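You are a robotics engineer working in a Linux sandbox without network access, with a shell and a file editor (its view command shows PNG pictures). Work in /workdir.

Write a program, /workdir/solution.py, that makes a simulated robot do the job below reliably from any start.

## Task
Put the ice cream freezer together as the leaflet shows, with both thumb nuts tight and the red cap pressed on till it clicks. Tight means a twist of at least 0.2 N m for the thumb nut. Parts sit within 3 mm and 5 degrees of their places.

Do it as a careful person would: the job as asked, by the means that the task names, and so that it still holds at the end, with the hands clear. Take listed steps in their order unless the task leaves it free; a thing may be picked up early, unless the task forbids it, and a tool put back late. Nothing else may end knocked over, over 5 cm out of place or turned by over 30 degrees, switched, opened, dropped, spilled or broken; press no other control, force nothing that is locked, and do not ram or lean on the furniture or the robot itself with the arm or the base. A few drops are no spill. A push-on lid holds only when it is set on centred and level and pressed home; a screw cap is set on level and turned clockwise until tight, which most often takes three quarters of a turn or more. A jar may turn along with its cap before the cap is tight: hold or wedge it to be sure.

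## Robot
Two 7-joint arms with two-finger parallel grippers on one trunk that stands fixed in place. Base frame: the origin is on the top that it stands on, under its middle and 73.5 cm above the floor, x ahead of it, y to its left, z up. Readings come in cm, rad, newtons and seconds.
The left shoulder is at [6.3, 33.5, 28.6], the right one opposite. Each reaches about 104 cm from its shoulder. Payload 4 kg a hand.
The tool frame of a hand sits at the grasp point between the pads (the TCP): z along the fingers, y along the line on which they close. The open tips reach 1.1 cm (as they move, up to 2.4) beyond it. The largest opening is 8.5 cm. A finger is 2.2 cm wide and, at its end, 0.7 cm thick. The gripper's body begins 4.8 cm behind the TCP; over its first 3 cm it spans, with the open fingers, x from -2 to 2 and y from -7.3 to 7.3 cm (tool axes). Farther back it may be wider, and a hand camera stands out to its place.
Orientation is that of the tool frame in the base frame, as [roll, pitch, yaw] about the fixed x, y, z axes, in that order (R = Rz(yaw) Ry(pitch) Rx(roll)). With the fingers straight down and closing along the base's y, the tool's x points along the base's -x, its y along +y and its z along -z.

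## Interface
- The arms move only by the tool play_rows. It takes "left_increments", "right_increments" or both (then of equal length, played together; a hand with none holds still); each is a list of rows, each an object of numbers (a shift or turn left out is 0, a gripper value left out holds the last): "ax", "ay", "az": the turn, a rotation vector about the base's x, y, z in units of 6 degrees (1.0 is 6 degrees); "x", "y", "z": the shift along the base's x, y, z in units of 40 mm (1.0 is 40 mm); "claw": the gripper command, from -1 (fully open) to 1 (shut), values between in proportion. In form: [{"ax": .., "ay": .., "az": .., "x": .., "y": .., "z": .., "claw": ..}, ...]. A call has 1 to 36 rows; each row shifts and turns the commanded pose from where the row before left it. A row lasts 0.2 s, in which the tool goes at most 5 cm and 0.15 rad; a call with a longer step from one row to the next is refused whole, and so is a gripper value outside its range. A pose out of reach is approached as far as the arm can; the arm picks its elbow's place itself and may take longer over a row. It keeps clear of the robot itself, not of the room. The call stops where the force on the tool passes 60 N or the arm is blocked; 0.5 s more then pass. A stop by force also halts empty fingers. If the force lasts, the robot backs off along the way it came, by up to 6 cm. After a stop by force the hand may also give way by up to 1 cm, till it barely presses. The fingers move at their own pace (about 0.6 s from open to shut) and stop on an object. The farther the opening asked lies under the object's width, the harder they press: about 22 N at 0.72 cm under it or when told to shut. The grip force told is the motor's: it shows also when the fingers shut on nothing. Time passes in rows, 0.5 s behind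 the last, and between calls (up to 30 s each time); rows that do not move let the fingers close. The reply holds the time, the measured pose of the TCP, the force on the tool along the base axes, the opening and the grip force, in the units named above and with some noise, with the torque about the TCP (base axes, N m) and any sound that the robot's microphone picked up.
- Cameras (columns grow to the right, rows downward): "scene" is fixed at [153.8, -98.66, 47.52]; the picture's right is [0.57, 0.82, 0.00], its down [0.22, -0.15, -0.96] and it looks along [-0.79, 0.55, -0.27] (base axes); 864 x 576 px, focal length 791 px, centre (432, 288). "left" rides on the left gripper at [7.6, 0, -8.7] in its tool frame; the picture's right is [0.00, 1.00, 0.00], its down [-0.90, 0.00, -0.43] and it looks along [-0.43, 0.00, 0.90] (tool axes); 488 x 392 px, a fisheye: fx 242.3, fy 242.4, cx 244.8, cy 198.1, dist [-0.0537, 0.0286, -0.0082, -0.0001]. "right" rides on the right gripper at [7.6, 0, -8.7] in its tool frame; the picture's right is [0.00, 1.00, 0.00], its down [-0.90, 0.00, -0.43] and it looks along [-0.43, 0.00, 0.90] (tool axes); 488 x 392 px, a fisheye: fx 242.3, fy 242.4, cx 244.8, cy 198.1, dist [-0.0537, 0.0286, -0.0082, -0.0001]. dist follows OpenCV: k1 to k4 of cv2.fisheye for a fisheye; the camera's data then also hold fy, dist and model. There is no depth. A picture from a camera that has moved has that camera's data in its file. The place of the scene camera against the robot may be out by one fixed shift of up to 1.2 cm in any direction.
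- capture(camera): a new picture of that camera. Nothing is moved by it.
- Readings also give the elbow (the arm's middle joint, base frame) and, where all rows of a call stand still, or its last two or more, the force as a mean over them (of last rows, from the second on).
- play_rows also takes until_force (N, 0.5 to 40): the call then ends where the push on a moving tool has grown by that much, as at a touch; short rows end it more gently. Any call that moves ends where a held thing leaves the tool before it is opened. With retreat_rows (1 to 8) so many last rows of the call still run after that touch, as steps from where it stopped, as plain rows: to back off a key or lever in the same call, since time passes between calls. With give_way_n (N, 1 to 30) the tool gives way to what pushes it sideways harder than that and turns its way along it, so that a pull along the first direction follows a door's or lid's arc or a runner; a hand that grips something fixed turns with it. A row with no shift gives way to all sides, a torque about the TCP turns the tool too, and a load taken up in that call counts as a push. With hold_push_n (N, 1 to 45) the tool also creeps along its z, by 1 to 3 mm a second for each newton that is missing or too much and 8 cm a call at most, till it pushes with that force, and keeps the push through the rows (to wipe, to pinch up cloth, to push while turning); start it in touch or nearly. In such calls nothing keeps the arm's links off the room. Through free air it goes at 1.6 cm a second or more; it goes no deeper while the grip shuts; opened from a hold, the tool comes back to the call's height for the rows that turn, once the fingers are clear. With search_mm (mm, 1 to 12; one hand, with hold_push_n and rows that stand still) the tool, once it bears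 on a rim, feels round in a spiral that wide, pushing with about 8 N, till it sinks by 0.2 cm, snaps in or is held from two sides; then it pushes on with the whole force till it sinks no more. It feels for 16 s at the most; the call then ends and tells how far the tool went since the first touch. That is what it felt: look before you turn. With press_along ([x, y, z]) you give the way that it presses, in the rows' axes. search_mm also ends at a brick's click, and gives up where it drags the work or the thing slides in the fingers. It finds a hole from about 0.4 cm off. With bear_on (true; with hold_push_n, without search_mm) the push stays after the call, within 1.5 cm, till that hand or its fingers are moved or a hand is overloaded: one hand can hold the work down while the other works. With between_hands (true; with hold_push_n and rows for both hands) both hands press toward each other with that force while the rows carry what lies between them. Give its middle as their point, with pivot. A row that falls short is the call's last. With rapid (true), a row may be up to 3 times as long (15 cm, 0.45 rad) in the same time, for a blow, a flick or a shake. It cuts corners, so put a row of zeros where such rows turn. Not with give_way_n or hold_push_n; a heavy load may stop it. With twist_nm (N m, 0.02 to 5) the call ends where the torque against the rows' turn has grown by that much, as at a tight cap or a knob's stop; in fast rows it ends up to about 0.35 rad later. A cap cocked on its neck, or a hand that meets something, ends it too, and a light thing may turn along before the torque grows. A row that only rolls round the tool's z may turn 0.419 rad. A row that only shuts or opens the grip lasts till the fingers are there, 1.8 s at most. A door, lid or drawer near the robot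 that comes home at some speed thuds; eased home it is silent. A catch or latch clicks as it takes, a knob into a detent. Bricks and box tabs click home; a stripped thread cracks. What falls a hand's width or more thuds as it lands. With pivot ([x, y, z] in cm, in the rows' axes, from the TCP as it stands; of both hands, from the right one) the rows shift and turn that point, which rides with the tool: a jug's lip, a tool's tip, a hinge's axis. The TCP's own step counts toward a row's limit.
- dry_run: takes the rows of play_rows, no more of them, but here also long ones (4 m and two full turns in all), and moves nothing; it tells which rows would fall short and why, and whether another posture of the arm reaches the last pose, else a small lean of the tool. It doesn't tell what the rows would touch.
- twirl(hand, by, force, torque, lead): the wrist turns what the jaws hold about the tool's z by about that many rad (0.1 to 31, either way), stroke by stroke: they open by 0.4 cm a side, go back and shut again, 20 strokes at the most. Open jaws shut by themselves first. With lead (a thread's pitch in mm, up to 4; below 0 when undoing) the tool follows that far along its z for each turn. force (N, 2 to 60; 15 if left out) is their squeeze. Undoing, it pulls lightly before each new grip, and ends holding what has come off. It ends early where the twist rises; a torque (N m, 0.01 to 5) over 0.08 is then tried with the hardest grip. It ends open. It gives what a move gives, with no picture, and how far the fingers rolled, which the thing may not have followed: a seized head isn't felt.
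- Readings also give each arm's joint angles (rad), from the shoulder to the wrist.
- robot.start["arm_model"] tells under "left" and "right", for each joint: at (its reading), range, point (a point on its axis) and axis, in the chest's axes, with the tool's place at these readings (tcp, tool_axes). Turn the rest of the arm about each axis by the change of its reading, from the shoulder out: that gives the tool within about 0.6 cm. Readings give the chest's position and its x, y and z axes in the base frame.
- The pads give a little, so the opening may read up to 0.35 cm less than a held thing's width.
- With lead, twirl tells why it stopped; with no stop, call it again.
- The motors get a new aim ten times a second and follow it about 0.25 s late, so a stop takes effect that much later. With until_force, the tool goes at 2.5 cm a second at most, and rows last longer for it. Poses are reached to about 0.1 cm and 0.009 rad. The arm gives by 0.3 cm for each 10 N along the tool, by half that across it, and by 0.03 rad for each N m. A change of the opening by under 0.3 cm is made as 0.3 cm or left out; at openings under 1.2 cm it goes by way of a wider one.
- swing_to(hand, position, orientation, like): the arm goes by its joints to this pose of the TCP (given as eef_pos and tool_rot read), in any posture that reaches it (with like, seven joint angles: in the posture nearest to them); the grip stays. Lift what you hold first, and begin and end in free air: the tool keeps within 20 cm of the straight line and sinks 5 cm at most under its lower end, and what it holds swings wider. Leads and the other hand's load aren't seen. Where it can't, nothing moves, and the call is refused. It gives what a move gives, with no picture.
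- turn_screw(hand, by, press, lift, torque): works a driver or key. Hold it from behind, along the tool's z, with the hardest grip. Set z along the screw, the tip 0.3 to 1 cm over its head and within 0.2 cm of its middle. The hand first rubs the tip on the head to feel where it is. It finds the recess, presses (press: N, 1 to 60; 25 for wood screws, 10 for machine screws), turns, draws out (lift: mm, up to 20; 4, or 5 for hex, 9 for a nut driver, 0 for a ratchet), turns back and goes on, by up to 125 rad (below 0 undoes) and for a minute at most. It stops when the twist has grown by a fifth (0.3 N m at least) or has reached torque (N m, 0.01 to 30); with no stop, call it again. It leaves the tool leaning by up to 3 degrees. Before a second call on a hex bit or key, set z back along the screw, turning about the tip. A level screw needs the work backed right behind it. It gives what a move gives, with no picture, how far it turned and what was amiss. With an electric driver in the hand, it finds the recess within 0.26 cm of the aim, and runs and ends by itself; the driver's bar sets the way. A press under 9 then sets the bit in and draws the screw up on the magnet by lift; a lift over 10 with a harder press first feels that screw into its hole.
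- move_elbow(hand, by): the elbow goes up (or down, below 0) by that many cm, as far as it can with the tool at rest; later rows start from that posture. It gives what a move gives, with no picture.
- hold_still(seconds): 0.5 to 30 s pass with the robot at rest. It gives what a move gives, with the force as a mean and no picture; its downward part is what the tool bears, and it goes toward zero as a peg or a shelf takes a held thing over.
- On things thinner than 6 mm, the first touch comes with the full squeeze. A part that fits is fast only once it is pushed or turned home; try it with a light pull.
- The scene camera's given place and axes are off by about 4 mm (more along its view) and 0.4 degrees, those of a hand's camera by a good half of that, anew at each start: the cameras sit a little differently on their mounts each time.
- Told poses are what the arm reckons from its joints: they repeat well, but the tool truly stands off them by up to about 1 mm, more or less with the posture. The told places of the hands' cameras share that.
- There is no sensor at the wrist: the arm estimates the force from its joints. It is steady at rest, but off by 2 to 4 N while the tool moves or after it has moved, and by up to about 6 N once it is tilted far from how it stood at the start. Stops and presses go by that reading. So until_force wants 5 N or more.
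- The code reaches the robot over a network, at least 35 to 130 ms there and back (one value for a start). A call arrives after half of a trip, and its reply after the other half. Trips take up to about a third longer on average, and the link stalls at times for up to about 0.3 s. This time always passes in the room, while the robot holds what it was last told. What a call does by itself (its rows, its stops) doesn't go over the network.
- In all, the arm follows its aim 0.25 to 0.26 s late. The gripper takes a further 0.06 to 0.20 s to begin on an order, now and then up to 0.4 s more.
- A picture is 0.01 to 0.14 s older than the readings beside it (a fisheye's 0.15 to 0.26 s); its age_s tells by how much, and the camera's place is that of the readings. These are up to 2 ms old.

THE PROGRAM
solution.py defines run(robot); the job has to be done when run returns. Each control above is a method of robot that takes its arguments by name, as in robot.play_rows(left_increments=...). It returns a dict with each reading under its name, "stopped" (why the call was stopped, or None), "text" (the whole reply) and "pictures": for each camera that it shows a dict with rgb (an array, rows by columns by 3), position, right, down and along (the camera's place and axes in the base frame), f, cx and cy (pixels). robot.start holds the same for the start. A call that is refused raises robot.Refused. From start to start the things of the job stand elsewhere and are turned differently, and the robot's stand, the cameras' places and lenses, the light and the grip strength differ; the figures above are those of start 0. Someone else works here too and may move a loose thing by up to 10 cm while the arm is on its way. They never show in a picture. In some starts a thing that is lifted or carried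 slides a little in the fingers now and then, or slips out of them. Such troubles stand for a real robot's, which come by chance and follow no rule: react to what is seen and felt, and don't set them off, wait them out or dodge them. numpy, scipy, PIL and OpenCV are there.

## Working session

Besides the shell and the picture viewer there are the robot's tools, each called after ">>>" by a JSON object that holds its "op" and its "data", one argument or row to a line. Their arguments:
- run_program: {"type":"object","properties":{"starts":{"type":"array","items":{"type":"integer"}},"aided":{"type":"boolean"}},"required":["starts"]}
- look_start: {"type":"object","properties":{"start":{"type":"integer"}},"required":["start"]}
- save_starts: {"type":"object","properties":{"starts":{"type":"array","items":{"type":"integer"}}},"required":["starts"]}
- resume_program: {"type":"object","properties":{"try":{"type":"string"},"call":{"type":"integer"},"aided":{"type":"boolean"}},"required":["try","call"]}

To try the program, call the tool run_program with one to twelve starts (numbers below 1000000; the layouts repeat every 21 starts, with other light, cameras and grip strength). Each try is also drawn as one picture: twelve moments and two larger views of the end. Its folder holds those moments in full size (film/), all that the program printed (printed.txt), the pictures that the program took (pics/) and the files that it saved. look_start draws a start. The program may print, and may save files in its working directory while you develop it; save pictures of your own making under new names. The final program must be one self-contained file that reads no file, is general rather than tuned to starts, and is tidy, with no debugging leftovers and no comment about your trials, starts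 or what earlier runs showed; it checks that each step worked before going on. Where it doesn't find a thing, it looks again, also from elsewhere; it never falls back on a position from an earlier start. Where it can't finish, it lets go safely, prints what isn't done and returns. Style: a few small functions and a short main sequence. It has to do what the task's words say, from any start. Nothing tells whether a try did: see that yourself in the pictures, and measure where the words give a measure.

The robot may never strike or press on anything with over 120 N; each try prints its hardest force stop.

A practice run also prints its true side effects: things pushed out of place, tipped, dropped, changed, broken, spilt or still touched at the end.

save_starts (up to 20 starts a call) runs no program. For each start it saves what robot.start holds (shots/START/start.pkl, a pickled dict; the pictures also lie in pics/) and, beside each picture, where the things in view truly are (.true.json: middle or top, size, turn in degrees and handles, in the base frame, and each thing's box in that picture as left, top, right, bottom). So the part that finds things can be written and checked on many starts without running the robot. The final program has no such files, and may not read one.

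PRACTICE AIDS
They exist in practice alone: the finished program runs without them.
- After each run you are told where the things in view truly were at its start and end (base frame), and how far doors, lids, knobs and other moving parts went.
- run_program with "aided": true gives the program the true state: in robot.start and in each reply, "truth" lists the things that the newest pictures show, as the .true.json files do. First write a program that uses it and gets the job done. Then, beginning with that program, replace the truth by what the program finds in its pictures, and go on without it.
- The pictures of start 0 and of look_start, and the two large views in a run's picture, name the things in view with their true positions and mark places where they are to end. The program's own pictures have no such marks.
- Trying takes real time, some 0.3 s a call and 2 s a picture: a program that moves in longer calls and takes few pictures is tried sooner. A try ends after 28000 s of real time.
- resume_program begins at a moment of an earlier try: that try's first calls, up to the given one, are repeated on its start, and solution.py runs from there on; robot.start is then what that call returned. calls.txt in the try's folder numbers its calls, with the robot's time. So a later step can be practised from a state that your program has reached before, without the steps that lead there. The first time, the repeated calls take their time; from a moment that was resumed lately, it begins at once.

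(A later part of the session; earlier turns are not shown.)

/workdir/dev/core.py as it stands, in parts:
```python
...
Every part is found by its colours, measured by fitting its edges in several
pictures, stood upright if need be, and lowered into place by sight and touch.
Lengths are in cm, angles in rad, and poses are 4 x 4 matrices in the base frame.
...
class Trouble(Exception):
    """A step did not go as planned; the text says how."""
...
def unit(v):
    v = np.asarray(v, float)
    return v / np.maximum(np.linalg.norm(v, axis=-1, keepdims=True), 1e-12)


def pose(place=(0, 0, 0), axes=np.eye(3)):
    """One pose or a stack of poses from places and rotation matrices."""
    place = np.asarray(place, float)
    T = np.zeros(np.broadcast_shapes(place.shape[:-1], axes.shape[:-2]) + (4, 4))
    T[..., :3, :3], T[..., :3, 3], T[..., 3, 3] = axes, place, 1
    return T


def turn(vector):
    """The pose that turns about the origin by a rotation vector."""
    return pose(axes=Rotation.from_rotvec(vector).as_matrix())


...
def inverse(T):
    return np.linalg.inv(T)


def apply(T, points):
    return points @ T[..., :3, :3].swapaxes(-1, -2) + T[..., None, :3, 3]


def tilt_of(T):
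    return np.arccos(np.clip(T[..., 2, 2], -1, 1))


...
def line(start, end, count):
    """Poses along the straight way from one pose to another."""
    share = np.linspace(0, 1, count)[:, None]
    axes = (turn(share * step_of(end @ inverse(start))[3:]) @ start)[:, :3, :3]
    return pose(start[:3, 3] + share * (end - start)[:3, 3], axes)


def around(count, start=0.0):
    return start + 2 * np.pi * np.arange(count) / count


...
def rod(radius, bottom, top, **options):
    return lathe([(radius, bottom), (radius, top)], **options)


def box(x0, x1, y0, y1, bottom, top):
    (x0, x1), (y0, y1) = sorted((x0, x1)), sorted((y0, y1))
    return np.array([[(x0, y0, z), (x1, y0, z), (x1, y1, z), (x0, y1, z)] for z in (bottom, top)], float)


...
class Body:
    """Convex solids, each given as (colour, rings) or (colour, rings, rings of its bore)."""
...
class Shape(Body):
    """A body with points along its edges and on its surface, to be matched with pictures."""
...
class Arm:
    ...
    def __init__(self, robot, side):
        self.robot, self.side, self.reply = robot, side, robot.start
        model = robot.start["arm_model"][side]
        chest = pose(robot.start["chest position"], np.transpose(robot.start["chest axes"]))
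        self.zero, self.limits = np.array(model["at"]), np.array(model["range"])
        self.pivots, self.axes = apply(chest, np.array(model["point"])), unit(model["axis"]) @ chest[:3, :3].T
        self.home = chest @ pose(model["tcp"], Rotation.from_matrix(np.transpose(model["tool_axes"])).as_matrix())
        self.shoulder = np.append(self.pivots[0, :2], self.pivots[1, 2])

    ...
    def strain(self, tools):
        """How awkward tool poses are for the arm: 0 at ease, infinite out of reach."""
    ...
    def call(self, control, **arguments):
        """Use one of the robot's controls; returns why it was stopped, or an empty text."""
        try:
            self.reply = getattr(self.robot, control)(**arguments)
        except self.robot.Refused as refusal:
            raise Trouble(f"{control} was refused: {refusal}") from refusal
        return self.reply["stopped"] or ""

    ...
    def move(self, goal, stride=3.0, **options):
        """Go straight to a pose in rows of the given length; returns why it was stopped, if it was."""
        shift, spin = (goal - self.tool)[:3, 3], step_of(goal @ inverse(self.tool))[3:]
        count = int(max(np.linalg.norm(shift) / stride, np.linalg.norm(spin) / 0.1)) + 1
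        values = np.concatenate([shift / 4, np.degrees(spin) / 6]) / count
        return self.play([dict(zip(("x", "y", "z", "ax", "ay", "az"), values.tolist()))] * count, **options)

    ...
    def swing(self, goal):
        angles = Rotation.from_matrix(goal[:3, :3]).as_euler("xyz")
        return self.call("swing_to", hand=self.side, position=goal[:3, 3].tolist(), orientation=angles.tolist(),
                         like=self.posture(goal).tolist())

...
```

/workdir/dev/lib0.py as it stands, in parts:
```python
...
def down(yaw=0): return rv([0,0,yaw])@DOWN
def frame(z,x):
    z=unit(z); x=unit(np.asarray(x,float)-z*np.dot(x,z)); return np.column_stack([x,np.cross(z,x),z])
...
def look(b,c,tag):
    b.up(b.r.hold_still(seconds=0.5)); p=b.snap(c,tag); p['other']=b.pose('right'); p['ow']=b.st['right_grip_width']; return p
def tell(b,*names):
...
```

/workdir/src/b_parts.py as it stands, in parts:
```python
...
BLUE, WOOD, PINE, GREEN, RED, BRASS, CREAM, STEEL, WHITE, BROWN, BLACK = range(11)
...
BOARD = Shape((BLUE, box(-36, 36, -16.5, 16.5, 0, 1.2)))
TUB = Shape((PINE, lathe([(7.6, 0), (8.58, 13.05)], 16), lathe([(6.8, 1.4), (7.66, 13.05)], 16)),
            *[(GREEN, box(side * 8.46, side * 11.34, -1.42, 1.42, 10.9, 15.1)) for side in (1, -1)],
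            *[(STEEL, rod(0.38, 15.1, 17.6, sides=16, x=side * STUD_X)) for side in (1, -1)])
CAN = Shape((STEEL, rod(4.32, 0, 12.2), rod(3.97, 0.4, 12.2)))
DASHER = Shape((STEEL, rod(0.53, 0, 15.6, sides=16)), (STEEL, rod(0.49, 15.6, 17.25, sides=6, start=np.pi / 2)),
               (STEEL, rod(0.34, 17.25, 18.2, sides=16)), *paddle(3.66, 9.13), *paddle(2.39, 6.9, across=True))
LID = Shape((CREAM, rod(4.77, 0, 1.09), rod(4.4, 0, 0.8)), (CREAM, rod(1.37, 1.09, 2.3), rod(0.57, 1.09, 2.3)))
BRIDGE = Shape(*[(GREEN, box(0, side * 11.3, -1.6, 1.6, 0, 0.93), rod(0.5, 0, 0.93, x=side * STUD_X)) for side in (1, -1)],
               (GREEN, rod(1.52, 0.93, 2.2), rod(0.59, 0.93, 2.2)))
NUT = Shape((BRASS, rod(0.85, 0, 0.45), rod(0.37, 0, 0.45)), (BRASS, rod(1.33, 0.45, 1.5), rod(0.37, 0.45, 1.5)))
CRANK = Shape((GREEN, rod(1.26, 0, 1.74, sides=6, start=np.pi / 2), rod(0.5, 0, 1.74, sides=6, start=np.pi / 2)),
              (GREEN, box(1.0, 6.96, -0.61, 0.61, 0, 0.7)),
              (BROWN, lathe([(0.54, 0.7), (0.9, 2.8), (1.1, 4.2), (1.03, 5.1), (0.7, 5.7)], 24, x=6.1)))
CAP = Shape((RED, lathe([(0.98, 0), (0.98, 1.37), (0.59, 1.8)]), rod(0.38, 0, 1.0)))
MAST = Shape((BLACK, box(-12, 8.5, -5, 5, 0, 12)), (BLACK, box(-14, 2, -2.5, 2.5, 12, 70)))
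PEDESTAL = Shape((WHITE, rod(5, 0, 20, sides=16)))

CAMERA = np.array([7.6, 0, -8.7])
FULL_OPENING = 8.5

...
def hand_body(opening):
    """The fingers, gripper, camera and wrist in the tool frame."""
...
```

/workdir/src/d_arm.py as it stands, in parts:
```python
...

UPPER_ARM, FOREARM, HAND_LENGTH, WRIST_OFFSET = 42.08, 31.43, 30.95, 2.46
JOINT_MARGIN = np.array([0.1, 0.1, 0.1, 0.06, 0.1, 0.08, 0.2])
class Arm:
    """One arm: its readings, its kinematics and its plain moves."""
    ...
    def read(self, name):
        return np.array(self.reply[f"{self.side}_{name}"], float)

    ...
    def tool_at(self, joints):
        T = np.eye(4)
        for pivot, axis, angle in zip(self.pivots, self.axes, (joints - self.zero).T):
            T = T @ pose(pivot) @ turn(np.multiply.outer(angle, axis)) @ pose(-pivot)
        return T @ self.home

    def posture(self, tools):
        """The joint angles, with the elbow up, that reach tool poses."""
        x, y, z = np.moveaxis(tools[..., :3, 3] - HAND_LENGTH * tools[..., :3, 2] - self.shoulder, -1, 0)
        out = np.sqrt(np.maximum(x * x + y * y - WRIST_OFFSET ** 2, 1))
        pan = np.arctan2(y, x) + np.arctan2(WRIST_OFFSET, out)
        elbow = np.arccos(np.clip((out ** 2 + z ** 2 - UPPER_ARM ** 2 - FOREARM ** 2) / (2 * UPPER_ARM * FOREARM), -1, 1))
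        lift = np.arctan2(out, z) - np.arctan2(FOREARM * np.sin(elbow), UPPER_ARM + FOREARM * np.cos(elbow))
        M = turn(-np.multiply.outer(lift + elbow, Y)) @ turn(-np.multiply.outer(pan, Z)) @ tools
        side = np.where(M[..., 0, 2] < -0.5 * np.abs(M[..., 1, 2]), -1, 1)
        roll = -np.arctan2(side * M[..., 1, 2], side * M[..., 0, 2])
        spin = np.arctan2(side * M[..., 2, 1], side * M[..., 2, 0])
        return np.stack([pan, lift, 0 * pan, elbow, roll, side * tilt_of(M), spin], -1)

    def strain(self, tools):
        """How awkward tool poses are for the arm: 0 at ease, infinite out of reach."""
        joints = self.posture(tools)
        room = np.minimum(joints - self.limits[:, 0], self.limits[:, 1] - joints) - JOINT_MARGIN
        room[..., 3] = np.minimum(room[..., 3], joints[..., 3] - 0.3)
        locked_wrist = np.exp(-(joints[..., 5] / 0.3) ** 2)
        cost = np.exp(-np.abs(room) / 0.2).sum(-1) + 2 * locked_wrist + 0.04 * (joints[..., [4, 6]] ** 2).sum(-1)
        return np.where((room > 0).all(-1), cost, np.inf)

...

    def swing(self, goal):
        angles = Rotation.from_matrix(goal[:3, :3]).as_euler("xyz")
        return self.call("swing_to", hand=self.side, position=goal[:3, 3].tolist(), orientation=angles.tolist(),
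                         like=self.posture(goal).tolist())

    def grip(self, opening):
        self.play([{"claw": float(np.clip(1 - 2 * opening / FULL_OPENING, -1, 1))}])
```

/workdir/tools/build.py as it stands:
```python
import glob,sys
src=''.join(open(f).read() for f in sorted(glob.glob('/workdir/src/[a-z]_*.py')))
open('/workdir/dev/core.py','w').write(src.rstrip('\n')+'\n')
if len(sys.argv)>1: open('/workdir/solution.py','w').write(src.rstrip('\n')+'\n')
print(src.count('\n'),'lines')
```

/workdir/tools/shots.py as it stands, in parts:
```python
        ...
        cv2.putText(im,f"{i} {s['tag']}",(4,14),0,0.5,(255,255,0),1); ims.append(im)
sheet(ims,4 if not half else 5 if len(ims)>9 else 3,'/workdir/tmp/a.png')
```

```bash
cd /workdir/src && python - <<'EOF'
s=open('d_arm.py').read()
s=s.replace("UPPER_ARM, FOREARM, HAND_LENGTH, WRIST_OFFSET = 42.08, 31.43, 30.95, 2.46","UPPER_ARM, FOREARM, HAND_LENGTH = 42.08, 31.43, 30.95")
s=s.replace("""        out = np.sqrt(np.maximum(x * x + y * y - WRIST_OFFSET ** 2, 1))
        pan = np.arctan2(y, x) + np.arctan2(WRIST_OFFSET, out)
""","""        out, pan = np.hypot(x, y), np.arctan2(y, x)
""")
open('d_arm.py','w').write(s)
EOF
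cd /workdir; python tools/build.py; python - <<'EOF'
import sys,time; sys.path.insert(0,'dev')
from core import *
import pickle
np.set_printoptions(precision=3,suppress=True,linewidth=150)
class R: start=pickle.load(open('shots/0/start.pkl','rb'))
a=Arm(R,'right')
rng=np.random.default_rng(0)
q=np.column_stack([rng.uniform(-1,2,2000),rng.uniform(0,1.4,2000),np.zeros(2000),rng.uniform(.4,2.4,2000),rng.uniform(-1.5,1.5,2000),rng.uniform(0.2,2,2000),rng.uniform(-2.9,2.9,2000)])
T=a.tool_at(q); q2=a.posture(T); print(np.percentile(abs(q2-q),[50,90,99],axis=0)); print(np.percentile(np.linalg.norm((a.tool_at(q2)-T)[:,:3,3],axis=1),[50,90,99]))
for s in range(21):
    d=pickle.load(open(f'shots/{s}/start.pkl','rb')); print(s,d['right_eef_pos'],np.round(d['right_tool_rot'],1),np.round(d['right_joint angles'],1),d['left_eef_pos'],np.round(d['left_tool_rot'],1))
EOF
```

```text
340 lines
[[0.003 0.    0.    0.001 0.002 0.001 0.002]
 [0.004 0.    0.    0.001 0.005 0.002 0.005]
 [0.005 0.001 0.    0.002 0.01  0.003 0.01 ]]
[0.125 0.134 0.138]
0 [41.85, -56.27, 34.68] [ 3.1  0.  -3.1] [-0.2  0.3  0.5  1.4 -0.1  1.5 -2.4] [54.31, 0.53, 33.93] [-3.1 -0.  -3.1]
1 [44.93, -54.83, 35.08] [-3.1 -0.  -3.1] [-0.   0.4  0.7  1.3 -0.2  1.5 -2.4] [54.35, 1.37, 33.41] [-3.1  0.  -3.1]
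2 [42.49, -47.55, 35.98] [-3.1  0.  -3.1] [ 0.4  0.2  1.   1.5 -0.2  1.5 -2.5] [54.32, -1.61, 32.09] [-3.1  0.   3.1]
3 [41.8, -52.72, 34.3] [-3.1  0.  -3.1] [-0.   0.3  0.7  1.5 -0.2  1.4 -2.5] [54.28, 0.86, 28.14] [-3.1  0.  -3.1]
4 [42.63, -45.12, 33.92] [-3.1  0.  -3.1] [ 0.5  0.3  1.1  1.6 -0.2  1.4 -2.5] [54.32, -2.37, 33.55] [ 3.1  0.  -3.1]
5 [34.86, -29.96, 34.91] [ 3.1  0.  -3.1] [ 1.9 -0.6  1.1  1.8  0.5  1.6  2.3] [45.77, 4.53, 37.47] [ 3.1  0.  -3.1]
6 [42.24, -52.23, 38.55] [-3.1  0.  -3.1] [ 0.   0.3  0.7  1.4 -0.2  1.6 -2.5] [45.98, 0.98, 38.21] [-3.1  0.   3.1]
7 [45.35, -50.19, 33.09] [-3.1  0.  -3.1] [ 0.1  0.3  0.7  1.5 -0.2  1.4 -2.5] [54.09, 5.39, 30.69] [3.1 0.  3.1]
8 [43.13, -51.38, 36.45] [-3.1  0.  -3.1] [ 0.   0.3  0.6  1.4 -0.2  1.5 -2.5] [54.34, 0.16, 31.07] [ 3.1  0.  -3.1]
9 [19.41, -64.23, 31.66] [-3.1  0.   3.1] [-1.7  0.1 -0.6  1.7  0.1  1.3 -2.1] [54.28, -3.04, 28.05] [ 3.1  0.  -3.1]
10 [33.26, -31.7, 37.81] [-3.1  0.  -3.1] [ 1.6 -0.4  1.   1.7  0.4  1.6  2.6] [54.04, 6.25, 33.49] [-3.1  0.  -3.1]
11 [45.77, -40.47, 30.68] [-3.1  0.   3.1] [ 0.6  0.4  1.1  1.6 -0.3  1.4 -2.6] [45.8, 3.23, 38.48] [ 3.1 -0.   3.1]
12 [44.32, -41.09, 38.92] [-3.1  0.   3.1] [ 0.6  0.3  1.1  1.4 -0.2  1.6 -2.7] [54.23, -3.54, 30.69] [-3.1  0.   3.1]
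13 [35.61, -29.04, 34.16] [ 3.1  0.  -3.1] [ 2.  -0.6  1.2  1.8  0.5  1.6  2.3] [54.16, 5.04, 32.92] [-3.1 -0.  -3.1]
14 [49.22, -40.61, 31.52] [-3.1  0.  -3.1] [ 0.6  0.5  1.2  1.5 -0.5  1.5 -2.5] [45.83, -3.33, 36.17] [ 3.1 -0.  -3.1]
15 [39.51, -43.76, 35.39] [-3.1  0.   3.1] [ 0.9  0.3  1.6  1.6 -0.3  1.5 -2.4] [54.31, 0.33, 33.04] [-3.1  0.   3.1]
16 [43.46, -41.85, 31.08] [ 3.1 -0.  -3.1] [ 0.5  0.3  1.   1.7 -0.2  1.3 -2.6] [45.85, -2.77, 38.12] [-3.1  0.  -3.1]
17 [38.91, -37.95, 34.79] [ 3.1  0.  -3.1] [ 1.8 -0.6  1.2  1.7  0.6  1.7  2.5] [45.96, 1.57, 37.85] [ 3.1  0.  -3.1]
18 [43.49, -47.69, 31.12] [ 3.1  0.  -3.1] [ 0.3  0.3  0.9  1.6 -0.2  1.4 -2.5] [46.0, -0.91, 36.28] [-3.1  0.  -3.1]
19 [40.65, -52.5, 30.36] [ 3.1 -0.   3.1] [ 0.   0.3  0.7  1.6 -0.2  1.3 -2.4] [54.32, -2.74, 28.28] [-3.1  0.  -3.1]
20 [45.44, -44.87, 30.3] [ 3.1  0.  -3.1] [ 0.4  0.3  1.   1.6 -0.3  1.4 -2.5] [54.28, 2.35, 33.15] [-3.1  0.  -3.1]
```

```bash
cd /workdir/src && cat > e_cell.py <<'EOF'
# ---------------------------------------------------------------- moving among the things

DOWN = turn(np.pi * Y)
GUARD_N = 12.0


class Thing:
    """Something on the table; its pose is None while it has not been found."""

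    def __init__(self, name, shape, place=None):
        self.name, self.shape, self.pose = name, shape, place

    @property
    def centre(self):
        return apply(self.pose, self.shape.middle[None])[0]

    def distance(self, points):
        return self.shape.distance(apply(inverse(self.pose), points))

    def hides(self, points, eye):
        local = apply(inverse(self.pose), np.vstack([points, eye]))
        return self.shape.hides(local[:-1], local[-1])


class Mover:
    """Moves the arm so that the hand and what it holds keep clear of all that is known."""

    def __init__(self, arm, board, things):
        self.arm, self.board, self.things = arm, board, things
        self.fixed = [Thing("mast", MAST, pose()), Thing("pedestal", PEDESTAL, pose(arm.shoulder * [1, 1, 0]))]
        self.held, self.in_hand = None, None

    def standing(self, *others):
        """The things with a known place, but for the held one and those given."""
        return [thing for thing in self.things if thing.pose is not None and thing not in (self.held, *others)]

    def hand(self, opening=None):
        return hand_body(round(4 * (self.arm.opening if opening is None else opening)) / 4)

    def load(self):
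        """The hand and what it holds, each with its pose in the tool frame."""
        return [(self.hand(), pose())] + ([(self.held.shape, self.in_hand)] if self.held else [])

    def gauge(self, *ignored):
        """A function that tells how far a body at a pose keeps from the table and the things on it."""
        things = self.standing(*ignored) + self.fixed
        cloud = np.concatenate([apply(thing.pose, thing.shape.cloud) for thing in things])
        cloud = cloud[np.unique((cloud / 0.4).round().astype(int) @ [1 << 20, 1 << 10, 1], return_index=True)[1]]

        def gap(body, T):
            corners, near = apply(T, body.corners), apply(inverse(T), cloud)
            near = near[((near > body.corners.min(0) - 5) & (near < body.corners.max(0) + 5)).all(1)]
            gaps = [corners[:, 2], body.distance(near), LEAFLET_SIDE.distance(corners)]
            if self.board.pose is not None:
                gaps.append(self.board.distance(corners))
            return np.concatenate(gaps).min(initial=5)
        return gap

    def gaps(self, tools):
        gap = self.gauge()
        return np.array([min(gap(body, tool @ mount) for body, mount in self.load()) for tool in tools])

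    def headroom(self, tools):
        """How far the hand and its load stay above the tallest thing."""
        tallest = max([20] + [apply(thing.pose, thing.shape.corners)[:, 2].max() for thing in self.standing()])
        return np.min([apply(tools @ mount, body.corners)[..., 2].min(-1) for body, mount in self.load()], 0) - tallest

    def is_straight(self, start, goal):
        """Whether the arm can go straight from one pose to another."""
        path = line(start, goal, 4 + int(np.linalg.norm((goal - start)[:3, 3]) / 2))
        joints = self.arm.posture(path)
        if np.isinf(self.arm.strain(path[1:-1])).any() or np.abs(np.diff(joints, axis=0)).max() > 0.7:
            return False
        gaps = self.gaps(path)
        return gaps.min() > min(2.5, gaps[0], gaps[-1]) - 0.2

    def way_up(self, tool, headroom):
        """A pose above everything that lies straight from the given one."""
        rise = max(headroom - self.headroom(tool), 0) * Z
        inward = unit((self.arm.shoulder - tool[:3, 3]) * [1, 1, 0])
        for aside in (0, 7, -7, 14, -14, 21, 28):
            high = pose(rise + aside * inward) @ tool
            if np.isfinite(self.arm.strain(high)) and self.is_straight(tool, high):
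                return high
        return None

    def check(self, stopped):
        if self.held and self.arm.opening < 0.15 or "left the tool" in stopped:
            self.held = None
            raise Trouble("it slipped out of the fingers")
        if stopped:
            raise Trouble(f"the arm was stopped: {stopped}")

    def glide(self, goal):
        """A straight move; among the things it is slow and ends at any touch."""
        start = self.arm.tool
        rising = (goal - start)[2, 3] > 0.7 * np.linalg.norm((goal - start)[:3, 3])
        free = rising or self.headroom(np.array([start, goal])).min() > 2
        self.check(self.arm.move(goal, stride=2.0, **({} if free else {"until_force": GUARD_N})))

    def travel(self, goal):
        """Go to a pose: straight if it is near, else up, over and down."""
        start, joints, wanted = self.arm.tool, self.arm.read("joint angles"), self.arm.posture(goal)
        if np.abs(wanted - joints).max() < 0.9 and self.is_straight(start, goal):
            return self.glide(goal)
        for headroom in (3, 7, 12):
            first, second = self.way_up(start, headroom), self.way_up(goal, headroom)
            if first is None or second is None:
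                continue
            begin = joints + self.arm.posture(first) - self.arm.posture(start)
            path = self.arm.tool_at(np.linspace(begin, self.arm.posture(second), 25))
            if self.headroom(path).min() > 2 and self.gaps(path).min() > 2:
                self.glide(first)
                self.check(self.arm.swing(second))
                return self.glide(goal)
        raise Trouble("there is no free way for the arm")

    def viewpoint(self, target, distance, eyes, subject=None, spin=None):
        """A free pose from which the camera sees a point, unlike the places it was seen from before."""
        leans = [0 * Z] + [lean * turn(a * Z)[:3, 0] for lean in (0.35, 0.7) for a in around(6)]
        axes = np.array([turn(lean) @ turn(yaw * Z) @ DOWN for lean in leans for yaw in around(8)])[:, None, None, :3, :3]
        gazes = unit(list(product((0, -0.2, -0.45), (-0.4, 0, 0.4), [1])))[:, None]
        ranges = distance * np.array([1, 1.3, 1.7])
        sights = (axes @ gazes[..., None])[..., 0]
        cameras = target - ranges[:, None] * sights
        tools = pose(cameras - axes @ CAMERA, axes)
        joints = self.arm.posture(tools)
        cost = (self.arm.strain(tools) + tilt_of(tools @ DOWN) + 3 * ranges / distance + np.abs(gazes[..., 1])
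                + 8 * np.maximum(sights[..., 2] + 0.75, 0) + 0.7 * np.abs(joints - self.arm.read("joint angles")).max(-1))
        for eye in eyes:
            cost = cost + 4 * np.exp(8 * (sights @ unit(target - eye) - 1))
        if spin is not None:
            cost = cost + 3 * np.abs(joints[..., 6] - spin)
        gap, order = self.gauge(), np.argsort(cost, axis=None)[:np.isfinite(cost).sum()]
        for tool, camera in zip(tools.reshape(-1, 4, 4)[order], cameras.reshape(-1, 3)[order]):
            blind = subject is None and self.headroom(tool) < 3
            if blind or any(thing.hides(target[None], camera)[0] for thing in self.standing(subject) if subject):
                continue
            if gap(self.hand(), tool) > 3.5 and self.way_up(tool, 3) is not None:
                return tool
        raise Trouble("there is no place to look from")


EOF
python - <<'EOF'
s=open('b_parts.py').read()
s=s.replace("""
CAMERA = np""","""LEAFLET_SIDE = Body((WHITE, np.array([box(35, 115, -1, 45, 0, 0)[0], box(35, 115, 9, 45, 28, 28)[0]])))

CAMERA = np""")
open('b_parts.py','w').write(s)
EOF
cd /workdir; python tools/build.py
cat > dev/collect.py <<'EOF'
from core import *
import pickle,time
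SH={'pine':TUB,'cream can':CAN,'dasher':DASHER,'can lid':LID,'top b':BRIDGE,'freezer crank':CRANK,'thumb':NUT,'crank cap':CAP,'blue':BOARD}
def from_truth(t):
    for k,s in SH.items():
        if t['name'].startswith(k):
            R=turn(np.radians(t['yaw'])*Z)
            if t['tilt']>60: R=R@turn(np.radians(t['tilt'])*X)
            return Thing(t['name'],s,pose(t['centre'])@R@pose(-s.middle))
def run(robot):
    arm=Arm(robot,'right'); left=Arm(robot,'left'); shots=[]; t0=time.time()
    arm.call('hold_still',seconds=0.5)
    left.move(pose([0,0,43-left.tool[2,3]])@left.tool); left.move(pose([35,33,43],left.tool[:3,:3]))
    tr=robot.capture(camera='scene')['truth']; alltruth={(t['name'],tuple(t['centre'])):t for t in tr+robot.start['truth'] if 'size' in t}
    board=Thing('board',BOARD); m=Mover(arm,board,[])
    def snap(tag):
        arm.call('hold_still',seconds=0.5); r=robot.capture(camera='right'); p=dict(r['pictures']['right'])
        p.update(tag=tag,tool=arm.tool,opening=arm.opening,truth=r['truth'],q=arm.read('joint angles')); shots.append(p)
        for t in r['truth']:
            if 'size' in t and not any(n==t['name'] and np.linalg.norm(np.subtract(c,t['centre']))<0.5 for n,c in alltruth): alltruth[t['name'],tuple(t['centre'])]=t
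        print(tag,arm.tool[:3,3].round(1),arm.read('joint angles').round(1),arm.reply['time_s'],round(time.time()-t0),file=open('log.txt','a'))
        return p['position']
    def views(tag,target,dist,n,subject=None,spins=None):
        eyes=[]
        for i in range(n):
            try:
                m.travel(m.viewpoint(np.array(target,float),dist,eyes,subject,spins[i] if spins else None)); eyes.append(snap(tag))
            except Trouble as e: print(tag,e)
    for x in (85,58,31,4): views('survey',(x,-22,0),36,2)
    things=[t for t in map(from_truth,alltruth.values()) if t]
    board.pose=[t for t in things if t.shape is BOARD][0].pose; m.things=[t for t in things if t.shape is not BOARD]
    for t in m.things:
        if t.shape is TUB: views(t.name,t.centre,28,4,t,(-2.3,-0.8,0.8,2.3))
        else: views(t.name,t.centre,17+t.shape.radius,3,t)
    pickle.dump(dict(shots=shots,truth=list(alltruth.values())),open('data.pkl','wb'))
    print('done',len(shots),arm.reply['time_s'],round(time.time()-t0))
EOF
cat > solution.py <<'EOF'
import sys; sys.path.insert(0,'/workdir/dev')
from collect import run
EOF
```

```text
484 lines
```

>>> {"op": "run_program", "data": {
  "starts": [1],
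  "aided": true
}}

```text
start 1: the program crashed; ended at 7 s after 4 calls; force stops 0; side effects: none; picture: runs/026_start1/film.png
truly, at the start (base frame, cm): pine freezer tub middle [48.1, -16.5, 10.0], turned 0.0 degrees; cream can middle [29.5, -10.2, 7.3], turned 97.0 degrees; dasher middle [-3.3, -15.8, 2.0], turned 100.0 degrees; can lid middle [19.2, -31.0, 2.4], turned 0.0 degrees; top bridge middle [71.9, -23.9, 2.3], turned 0.0 degrees; freezer crank middle [71.5, -31.8, 4.1], turned -54.0 degrees; thumb nut middle [44.0, -33.1, 2.0], turned 119.0 degrees; thumb nut middle [50.6, -34.7, 2.0], turned 66.0 degrees; crank cap middle [57.4, -28.9, 2.1], turned 67.0 degrees; leaflet middle [69.3, 13.1, 13.3], turned -4.0 degrees; blue pastry board middle [48.1, -20.5, 0.6], turned 0.0 degrees
truly, at the end (base frame, cm): pine freezer tub middle [48.1, -16.5, 10.0], turned 0.0 degrees; cream can middle [29.5, -10.2, 7.3], turned 97.0 degrees; dasher middle [-3.3, -15.8, 2.0], turned 100.0 degrees; can lid middle [19.2, -31.0, 2.4], turned 0.0 degrees; top bridge middle [71.9, -23.9, 2.3], turned 0.0 degrees; freezer crank middle [71.5, -31.8, 4.1], turned -54.0 degrees; thumb nut middle [44.0, -33.1, 2.0], turned 119.0 degrees; thumb nut middle [50.6, -34.7, 2.0], turned 66.0 degrees; crank cap middle [57.4, -28.9, 2.1], turned 67.0 degrees; mill crank middle [33.0, 45.9, 39.7], turned to 0.0 degrees (shut 0.0, open 360.0); hand coffee mill middle [33.0, 52.0, 26.5], turned -90.0 degrees; mortar middle [61.0, 49.0, 20.3], turned 90.0 degrees
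truly, parts that move: mill crank turns from 0 (shut) to 360 (open) degrees: 0 at the start, 0 to 0 on the way, 0 at the end
Traceback (most recent call last):
  File "/workdir/dev/collect.py", line 29, in run
    for x in (85,58,31,4): views('survey',(x,-22,0),36,2)
                           ~~~~~^^^^^^^^^^^^^^^^^^^^^^^^^
  File "/workdir/dev/collect.py", line 27, in views
    m.travel(m.viewpoint(np.array(target,float),dist,eyes,subject,spins[i] if spins else None)); eyes.append(snap(tag))
             ~~~~~~~~~~~^^^^^^^^^^^^^^^^^^^^^^^^^^^^^^^^^^^^^^^^^^^^^^^^^^^^^^^^^^^^^^^^^^^^^^
  File "/workdir/dev/core.py", line 468, in viewpoint
    joints = self.arm.posture(tools)
  File "/workdir/dev/core.py", line 293, in posture
    M = turn(-np.multiply.outer(lift + elbow, Y)) @ turn(-np.multiply.outer(pan, Z)) @ tools
        ~~~~^^^^^^^^^^^^^^^^^^^^^^^^^^^^^^^^^^^^^
  File "/workdir/dev/core.py", line 38, in turn
    return pose(axes=Rotation.from_rotvec(vector).as_matrix())
                     ~~~~~~~~~~~~~~~~~~~~^^^^^^^^
  File "scipy/spatial/transform/_rotation.pyx", line 1280, in scipy.spatial.transform._rotation.Rotation.from_rotvec
ValueError: Expected `rot_vec` to have shape (3,) or (N, 3), got (104, 9, 3, 3)
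```

```bash
cd /workdir && python - <<'EOF'
s=open('src/a_geometry.py').read()
s=s.replace("""    return pose(axes=Rotation.from_rotvec(vector).as_matrix())
""","""    return pose(axes=Rotation.from_rotvec(vector.reshape(-1, 3)).as_matrix().reshape(vector.shape + (3,)))
""")
open('src/a_geometry.py','w').write(s)
s=open('dev/collect.py').read()
s=s.replace("43-left","46-left").replace("[35,33,43]","[40,24,46]")
open('dev/collect.py','w').write(s)
EOF
python tools/build.py
```

```text
484 lines
```

>>> {"op": "run_program", "data": {
  "starts": [1],
  "aided": true
}}

```text
start 1: the program ran to its end; ended at 265 s after 129 calls; force stops 0; side effects: none; picture: runs/027_start1/film.png
truly, at the start (base frame, cm): pine freezer tub middle [48.1, -16.5, 10.0], turned 0.0 degrees; cream can middle [29.5, -10.2, 7.3], turned 97.0 degrees; dasher middle [-3.3, -15.8, 2.0], turned 100.0 degrees; can lid middle [19.2, -31.0, 2.4], turned 0.0 degrees; top bridge middle [71.9, -23.9, 2.3], turned 0.0 degrees; freezer crank middle [71.5, -31.8, 4.1], turned -54.0 degrees; thumb nut middle [44.0, -33.1, 2.0], turned 119.0 degrees; thumb nut middle [50.6, -34.7, 2.0], turned 66.0 degrees; crank cap middle [57.4, -28.9, 2.1], turned 67.0 degrees; leaflet middle [69.3, 13.1, 13.3], turned -4.0 degrees; blue pastry board middle [48.1, -20.5, 0.6], turned 0.0 degrees
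truly, at the end (base frame, cm): pine freezer tub middle [48.1, -16.5, 10.0], turned 0.0 degrees; cream can middle [29.5, -10.2, 7.3], turned 97.0 degrees; dasher middle [-3.3, -15.8, 2.0], turned 100.0 degrees; can lid middle [19.2, -31.0, 2.4], turned 0.0 degrees; top bridge middle [71.9, -23.9, 2.3], turned 0.0 degrees; freezer crank middle [71.5, -31.8, 4.1], turned -54.0 degrees; thumb nut middle [44.0, -33.1, 2.0], turned 119.0 degrees; thumb nut middle [50.6, -34.7, 2.0], turned 66.0 degrees; crank cap middle [57.4, -28.9, 2.1], turned 67.0 degrees; blue pastry board middle [48.1, -20.5, 0.6], turned 0.0 degrees; mill crank middle [33.0, 45.9, 39.7], turned to 0.0 degrees (shut 0.0, open 360.0); hand coffee mill middle [33.0, 52.0, 26.5], turned -90.0 degrees; mortar middle [61.0, 49.0, 20.3], turned 90.0 degrees
truly, parts that move: mill crank turns from 0 (shut) to 360 (open) degrees: 0 at the start, 0 to 0 on the way, 0 at the end; grounds drawer slides from 0 (shut) to 80 (open) mm: -0 at the start, -0 to -0 on the way, -0 at the end
survey there is no free way for the arm
dasher there is no free way for the arm
dasher there is no free way for the arm
done 33 265.1 116
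```

```bash
cd /workdir; cat runs/027_start1/log.txt
```

```text
survey [ 76.7 -19.1  26.8] [ 0.2  0.8  0.2  0.8 -0.3  1.2 -1.6] 12.0 6
survey [65.3 -8.9 28.7] [ 0.7  0.6  0.   1.3  0.7  1.1 -0.2] 19.5 10
survey [ 50.4 -22.   27.2] [ 0.2  0.4 -0.   1.5  0.   1.3 -0.3] 23.5 12
survey [ 58.1 -33.8  25.8] [-0.3  0.7  0.2  1.3 -0.7  1.6 -1. ] 28.6 14
survey [ 38.2 -22.   24. ] [ 0.2  0.2 -0.1  1.9  0.   1.1 -0.3] 33.8 17
survey [ 21.  -13.4  24.2] [ 0.5 -0.1 -0.4  2.1 -0.   1.1 -0.1] 37.7 18
survey [ 11.5 -17.8  25.1] [ 0.5 -0.  -0.4  2.1 -0.1  1.3 -0.1] 40.6 20
pine freezer tub [48.1 -8.9 29.4] [ 0.5  0.4  0.   1.3 -0.   1.4 -2.1] 49.9 23
pine freezer tub [ 55.6 -21.9  24.5] [ 0.1  0.7 -0.   1.  -0.2  1.7 -0.9] 56.9 27
pine freezer tub [48.1 -7.1 24.4] [ 0.7  0.7 -0.   1.2  0.3  1.5  0.8] 65.2 30
pine freezer tub [ 39.3 -13.7  24.6] [ 0.7  0.2 -0.1  1.9  0.4  1.   2.1] 72.5 33
cream can [ 31.5 -12.1  22.5] [ 0.7  0.1 -0.   2.   0.   1.   1.7] 77.6 36
cream can [ 33.3 -20.9  20.6] [ 0.   0.5 -0.   1.8 -0.4  1.5  0.9] 88.1 40
cream can [38.4 -8.5 21.2] [ 0.8  0.5 -0.   1.6  0.3  1.3  0.6] 97.3 44
dasher [  4.3 -15.9  20.2] [ 1.1 -0.2 -0.5  2.4 -0.1  0.9  1.7] 113.1 49
can lid [ 22.5 -27.7  12.7] [ 0.4  0.3 -0.   2.3  0.1  0.9  1.1] 123.7 54
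can lid [ 20.3 -36.   16.8] [-0.1  0.4  0.4  2.2 -0.2  1.3  0.7] 129.3 56
can lid [ 17.8 -23.7  11.1] [ 1.1  0.5 -0.   2.3  0.3  1.   1.7] 143.6 61
top bridge [ 66.5 -29.3  22. ] [ 0.1  0.8  0.   1.  -0.   1.4  0.7] 152.4 65
top bridge [ 64.4 -39.9  15.3] [-0.3  0.9  0.   1.1 -0.4  1.3  0.4] 159.3 68
top bridge [ 67.4 -14.7  18. ] [0.3 0.9 0.  0.8 0.  1.4 0.5] 167.7 72
freezer crank [ 69.2 -34.1  17. ] [-0.   0.9 -0.   0.9  0.   1.3  0.8] 177.3 76
freezer crank [ 63.9 -43.5  12.4] [-0.4  0.9 -0.   1.1 -0.3  1.3  0.5] 183.9 79
freezer crank [ 60.  -37.6  14. ] [-0.   0.5 -0.1  1.8  0.4  0.6  1.2] 189.2 81
thumb nut [ 44.1 -33.1  10.2] [-0.   0.5 -0.1  2.   0.   0.7  0.8] 197.8 85
thumb nut [ 44.  -35.9   9.7] [-0.4  0.6 -0.   2.  -0.5  0.8 -0.1] 211.9 92
thumb nut [ 37.2 -32.   11.2] [-0.2  0.4  0.1  2.2 -0.6  0.8 -0.8] 216.9 94
thumb nut [ 50.6 -34.7  10.2] [ 0.1  0.6  0.2  1.8 -0.1  0.8 -0.6] 224.1 98
thumb nut [ 43.9 -33.4  11.1] [-0.2  0.5  0.2  2.  -0.6  0.8 -0.8] 228.7 100
thumb nut [ 42.8 -32.9  10.2] [-0.   0.4 -0.   2.1  0.   0.6  0.8] 246.3 108
crank cap [ 57.4 -32.9  11.4] [-0.1  0.7 -0.2  1.5  0.2  0.9  1.4] 254.1 112
crank cap [ 56.9 -41.4   6.4] [-0.5  0.8 -0.2  1.5 -0.2  0.9  1.3] 259.8 114
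crank cap [ 61.6 -35.2  10.4] [0.1 1.  0.1 0.9 0.1 1.5 0.7] 265.1 116
```

```bash
cd /workdir; python - <<'EOF'
import sys; sys.path.insert(0,'dev')
from core import *
import pickle
np.set_printoptions(precision=2,suppress=True,linewidth=150)
D=pickle.load(open('runs/027_start1/data.pkl','rb')); S=D['shots']
ims=[]
for s in S[:32]:
    im=cv2.resize(s['rgb'],None,fx=0.5,fy=0.5,interpolation=cv2.INTER_AREA); cv2.putText(im,s['tag'],(3,12),0,0.45,(255,255,0),1); ims.append(im)
while len(ims)%7: ims.append(0*ims[0])
cv2.imwrite('tmp/a.png',np.vstack([np.hstack(ims[i:i+7]) for i in range(0,len(ims),7)])[...,::-1])
class R: start=pickle.load(open('shots/1/start.pkl','rb'))
a=Arm(R,'right'); m=Mover(a,Thing('b',BOARD),[])
s=S[6]
a.reply=dict(R.start); a.reply.update({'right_eef_pos':s['tool'][:3,3],'right_tool_rot':Rotation.from_matrix(s['tool'][:3,:3]).as_euler('xyz'),'right_joint angles':s['q']})
print(a.posture(a.tool),s['q'],a.strain(a.tool),m.gaps([a.tool]))
g=m.viewpoint(np.array([4,-22,0.]),36,[s['position']]); print(g,a.posture(g),m.gaps([g]))
for h in (3,7,12):
    f,sec=m.way_up(a.tool,h),m.way_up(g,h); print(h,f is None,sec is None)
    if f is not None and sec is not None:
        path=a.tool_at(np.linspace(s['q']+a.posture(f)-a.posture(a.tool),a.posture(sec),25)); print(m.headroom(path).min(),m.gaps(path).min())
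EOF
```

```text
[ 0.95 -0.04  0.    2.16 -0.14  1.34 -0.11] [ 0.52 -0.03 -0.41  2.15 -0.15  1.35 -0.09] 0.2559342493833177 [5.]
[[ -1.     0.     0.    -3.17]
 [  0.     1.     0.   -22.  ]
 [ -0.     0.    -1.    24.13]
 [  0.     0.     0.     1.  ]] [ 2.27 -0.35  0.    2.35  0.    1.14  0.87] [3.63]
3 False False
2.836459908311223 1.863490476033034
7 False False
6.618984694175126 1.9112751971274307
12 False False
11.565634841102788 1.60274784766953
```

View /workdir/tmp/a.png

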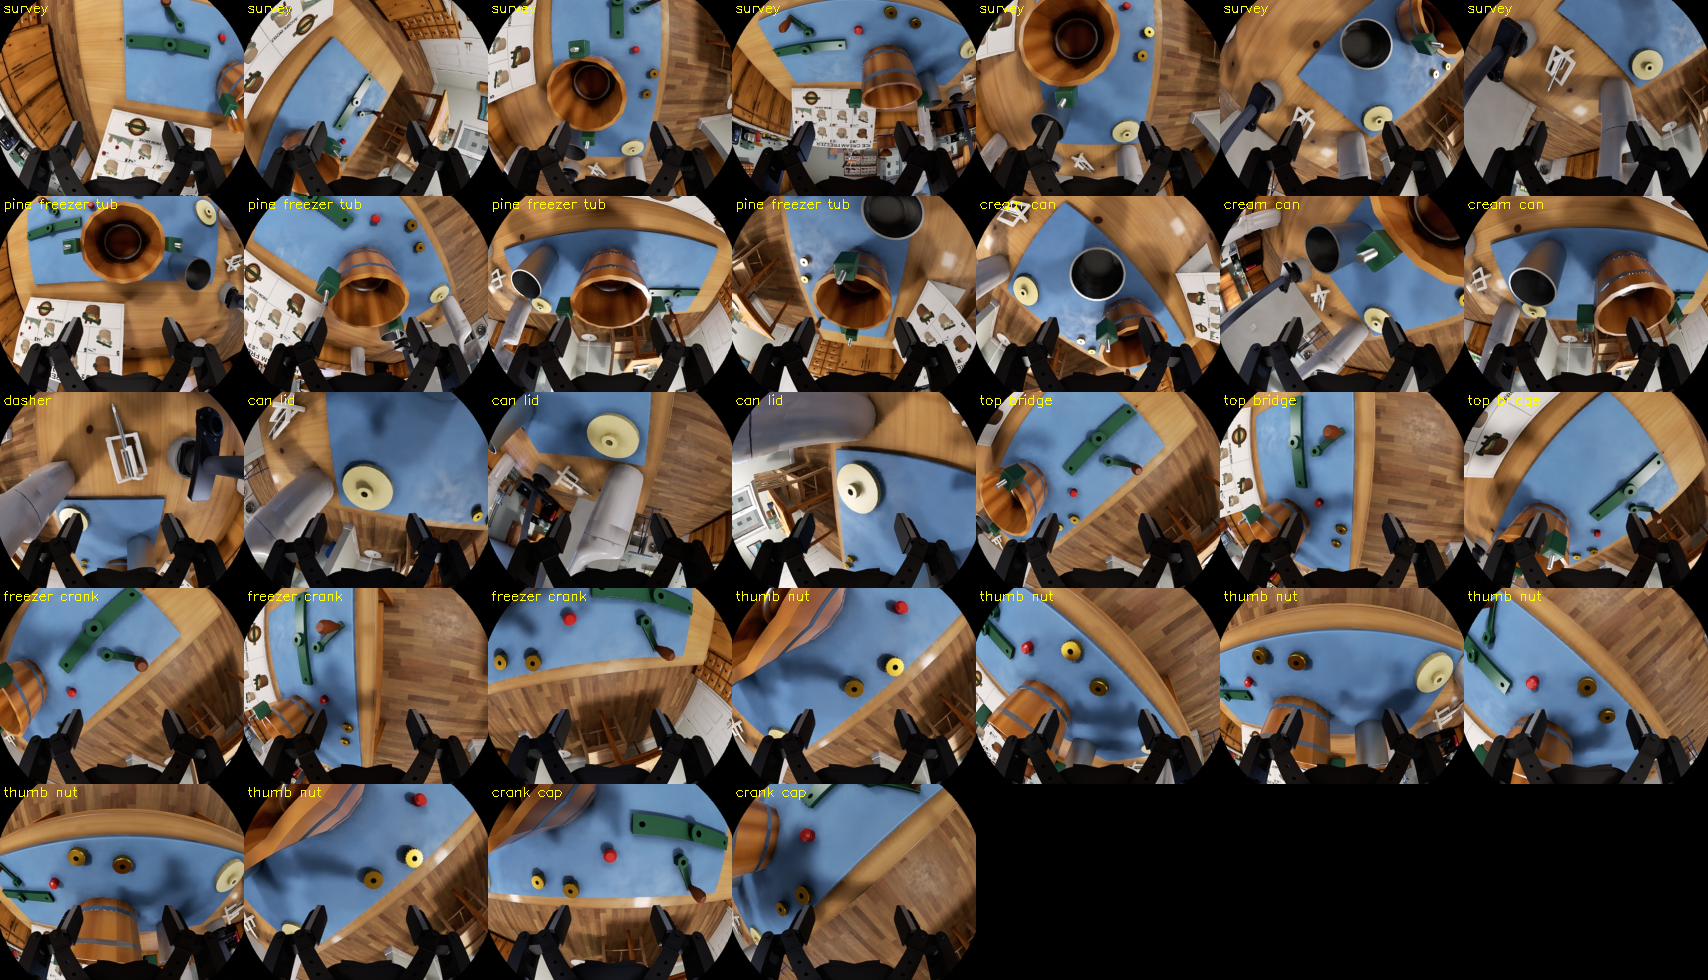

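```bash
cd /workdir && python - <<'EOF'
s=open('src/b_parts.py').read()
s=s.replace("""MAST = Shape((BLACK, box(-12, 8.5, -5, 5, 0, 12)), (BLACK, box(-14, 2, -2.5, 2.5, 12, 70)))
PEDESTAL = Shape((WHITE, rod(5, 0, 20, sides=16)))
""","""MAST = Shape((BLACK, box(-11, 8, -4.5, 4.5, 0, 12)), (BLACK, box(-2.5, 2, -2, 2, 10, 70) - [[[0, 0, 0]], [[11, 0, 0]]]))
PEDESTAL = Shape((WHITE, rod(4.8, 0, 22, sides=16)), (WHITE, rod(6.5, 22, 34, sides=16)))
""")
open('src/b_parts.py','w').write(s)
s=open('src/d_arm.py').read()
a=s.index("    def swing(self"); b=s.index("    def grip(")
s=s[:a]+'''    def swing(self, joints):
        goal = self.tool_at(joints)
        return self.call("swing_to", hand=self.side, position=goal[:3, 3].tolist(), like=joints.tolist(),
                         orientation=Rotation.from_matrix(goal[:3, :3]).as_euler("xyz").tolist())

'''+s[b:]
s=s.replace("""        cost = np.exp(-np.abs(room) / 0.2).sum(-1) + 2 * locked_wrist + 0.04 * (joints[..., [4, 6]] ** 2).sum(-1)
""","""        cost = np.exp(-np.abs(room) / 0.2).sum(-1) + 2 * locked_wrist + joints ** 2 @ [0.3, 0, 0, 0, 0.1, 0, 0.04]
""")
open('src/d_arm.py','w').write(s)
s=open('src/e_cell.py').read()
a=s.index("    def glide(self"); b=s.index("    def viewpoint(")
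s=s[:a]+'''    def glide(self, goal):
        """A straight move; down among the things it is slow and ends at any touch."""
        way = (goal - self.arm.tool)[:3, 3]
        careful = way[2] < -0.3 * np.linalg.norm(way) and self.headroom(goal) < 2
        self.check(self.arm.move(goal, stride=2.0, **({"until_force": GUARD_N} if careful else {})))

    def swings(self, begin, end):
        """Postures that lead from one to another above everything, by a detour if need be."""
        rng = np.random.default_rng(0)
        detours = (begin + end) / 2 + rng.normal(size=(40, 7)) * [0.3, 0.3, 0, 0.3, 0.2, 0.3, 0.5]
        detours = [[via] for via in detours * [1, 1, 0, 1, 1, 1, 1] if np.isfinite(self.arm.strain(self.arm.tool_at(via)))]
        for stops in ([begin, *via, end] for via in [[], *detours]):
            path = self.arm.tool_at(np.concatenate([np.linspace(a, b, 20) for a, b in zip(stops, stops[1:])]))
            if self.headroom(path).min() > 2 and self.gaps(path).min() > min(2.5, *self.gaps(path[[0, -1]])) - 0.2:
                return stops[1:]
        return None

    def route(self, goal):
        """The legs of a way to a pose, straight if it is near, else up, over and down; or None."""
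        start, joints = self.arm.tool, self.arm.read("joint angles")
        if np.abs(self.arm.posture(goal) - joints).max() < 1 and self.is_straight(start, goal):
            return [goal]
        for headroom in (3, 8):
            first, second = self.way_up(start, headroom), self.way_up(goal, headroom)
            if first is not None and second is not None:
                stops = self.swings(joints + self.arm.posture(first) - self.arm.posture(start), self.arm.posture(second))
                if stops:
                    return [first, *stops, goal]
        return None

    def follow(self, legs):
        if legs is None:
            raise Trouble("there is no free way for the arm")
        for leg in legs:
            if leg.ndim == 1:
                self.check(self.arm.swing(leg))
            else:
                self.glide(leg)

    def travel(self, goal):
        self.follow(self.route(goal))

'''+s[b:]
s=s.replace('''    def viewpoint(self, target, distance, eyes, subject=None, spin=None):
        """A free pose from which the camera sees a point, unlike the places it was seen from before."""''','''    def face(self, target, distance, eyes, subject=None, spin=None):
        """Go where the camera sees a point, and not from the places it was seen from before."""''')
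s=s.replace('''            if gap(self.hand(), tool) > 3.5 and self.way_up(tool, 3) is not None:
                return tool
''','''            if gap(self.hand(), tool) > 3.5 and (legs := self.route(tool)):
                return self.follow(legs)
''')
open('src/e_cell.py','w').write(s)
s=open('dev/collect.py').read()
s=s.replace("m.travel(m.viewpoint(np.array(target,float),dist,eyes,subject,spins[i] if spins else None));","m.face(np.array(target,float),dist,eyes,subject,spins[i] if spins else None);")
s=s.replace("views('survey',(x,-22,0),36,2)","views('survey',(x,-22,0),38,2)")
open('dev/collect.py','w').write(s)
EOF
python tools/build.py
```

```text
502 lines
```

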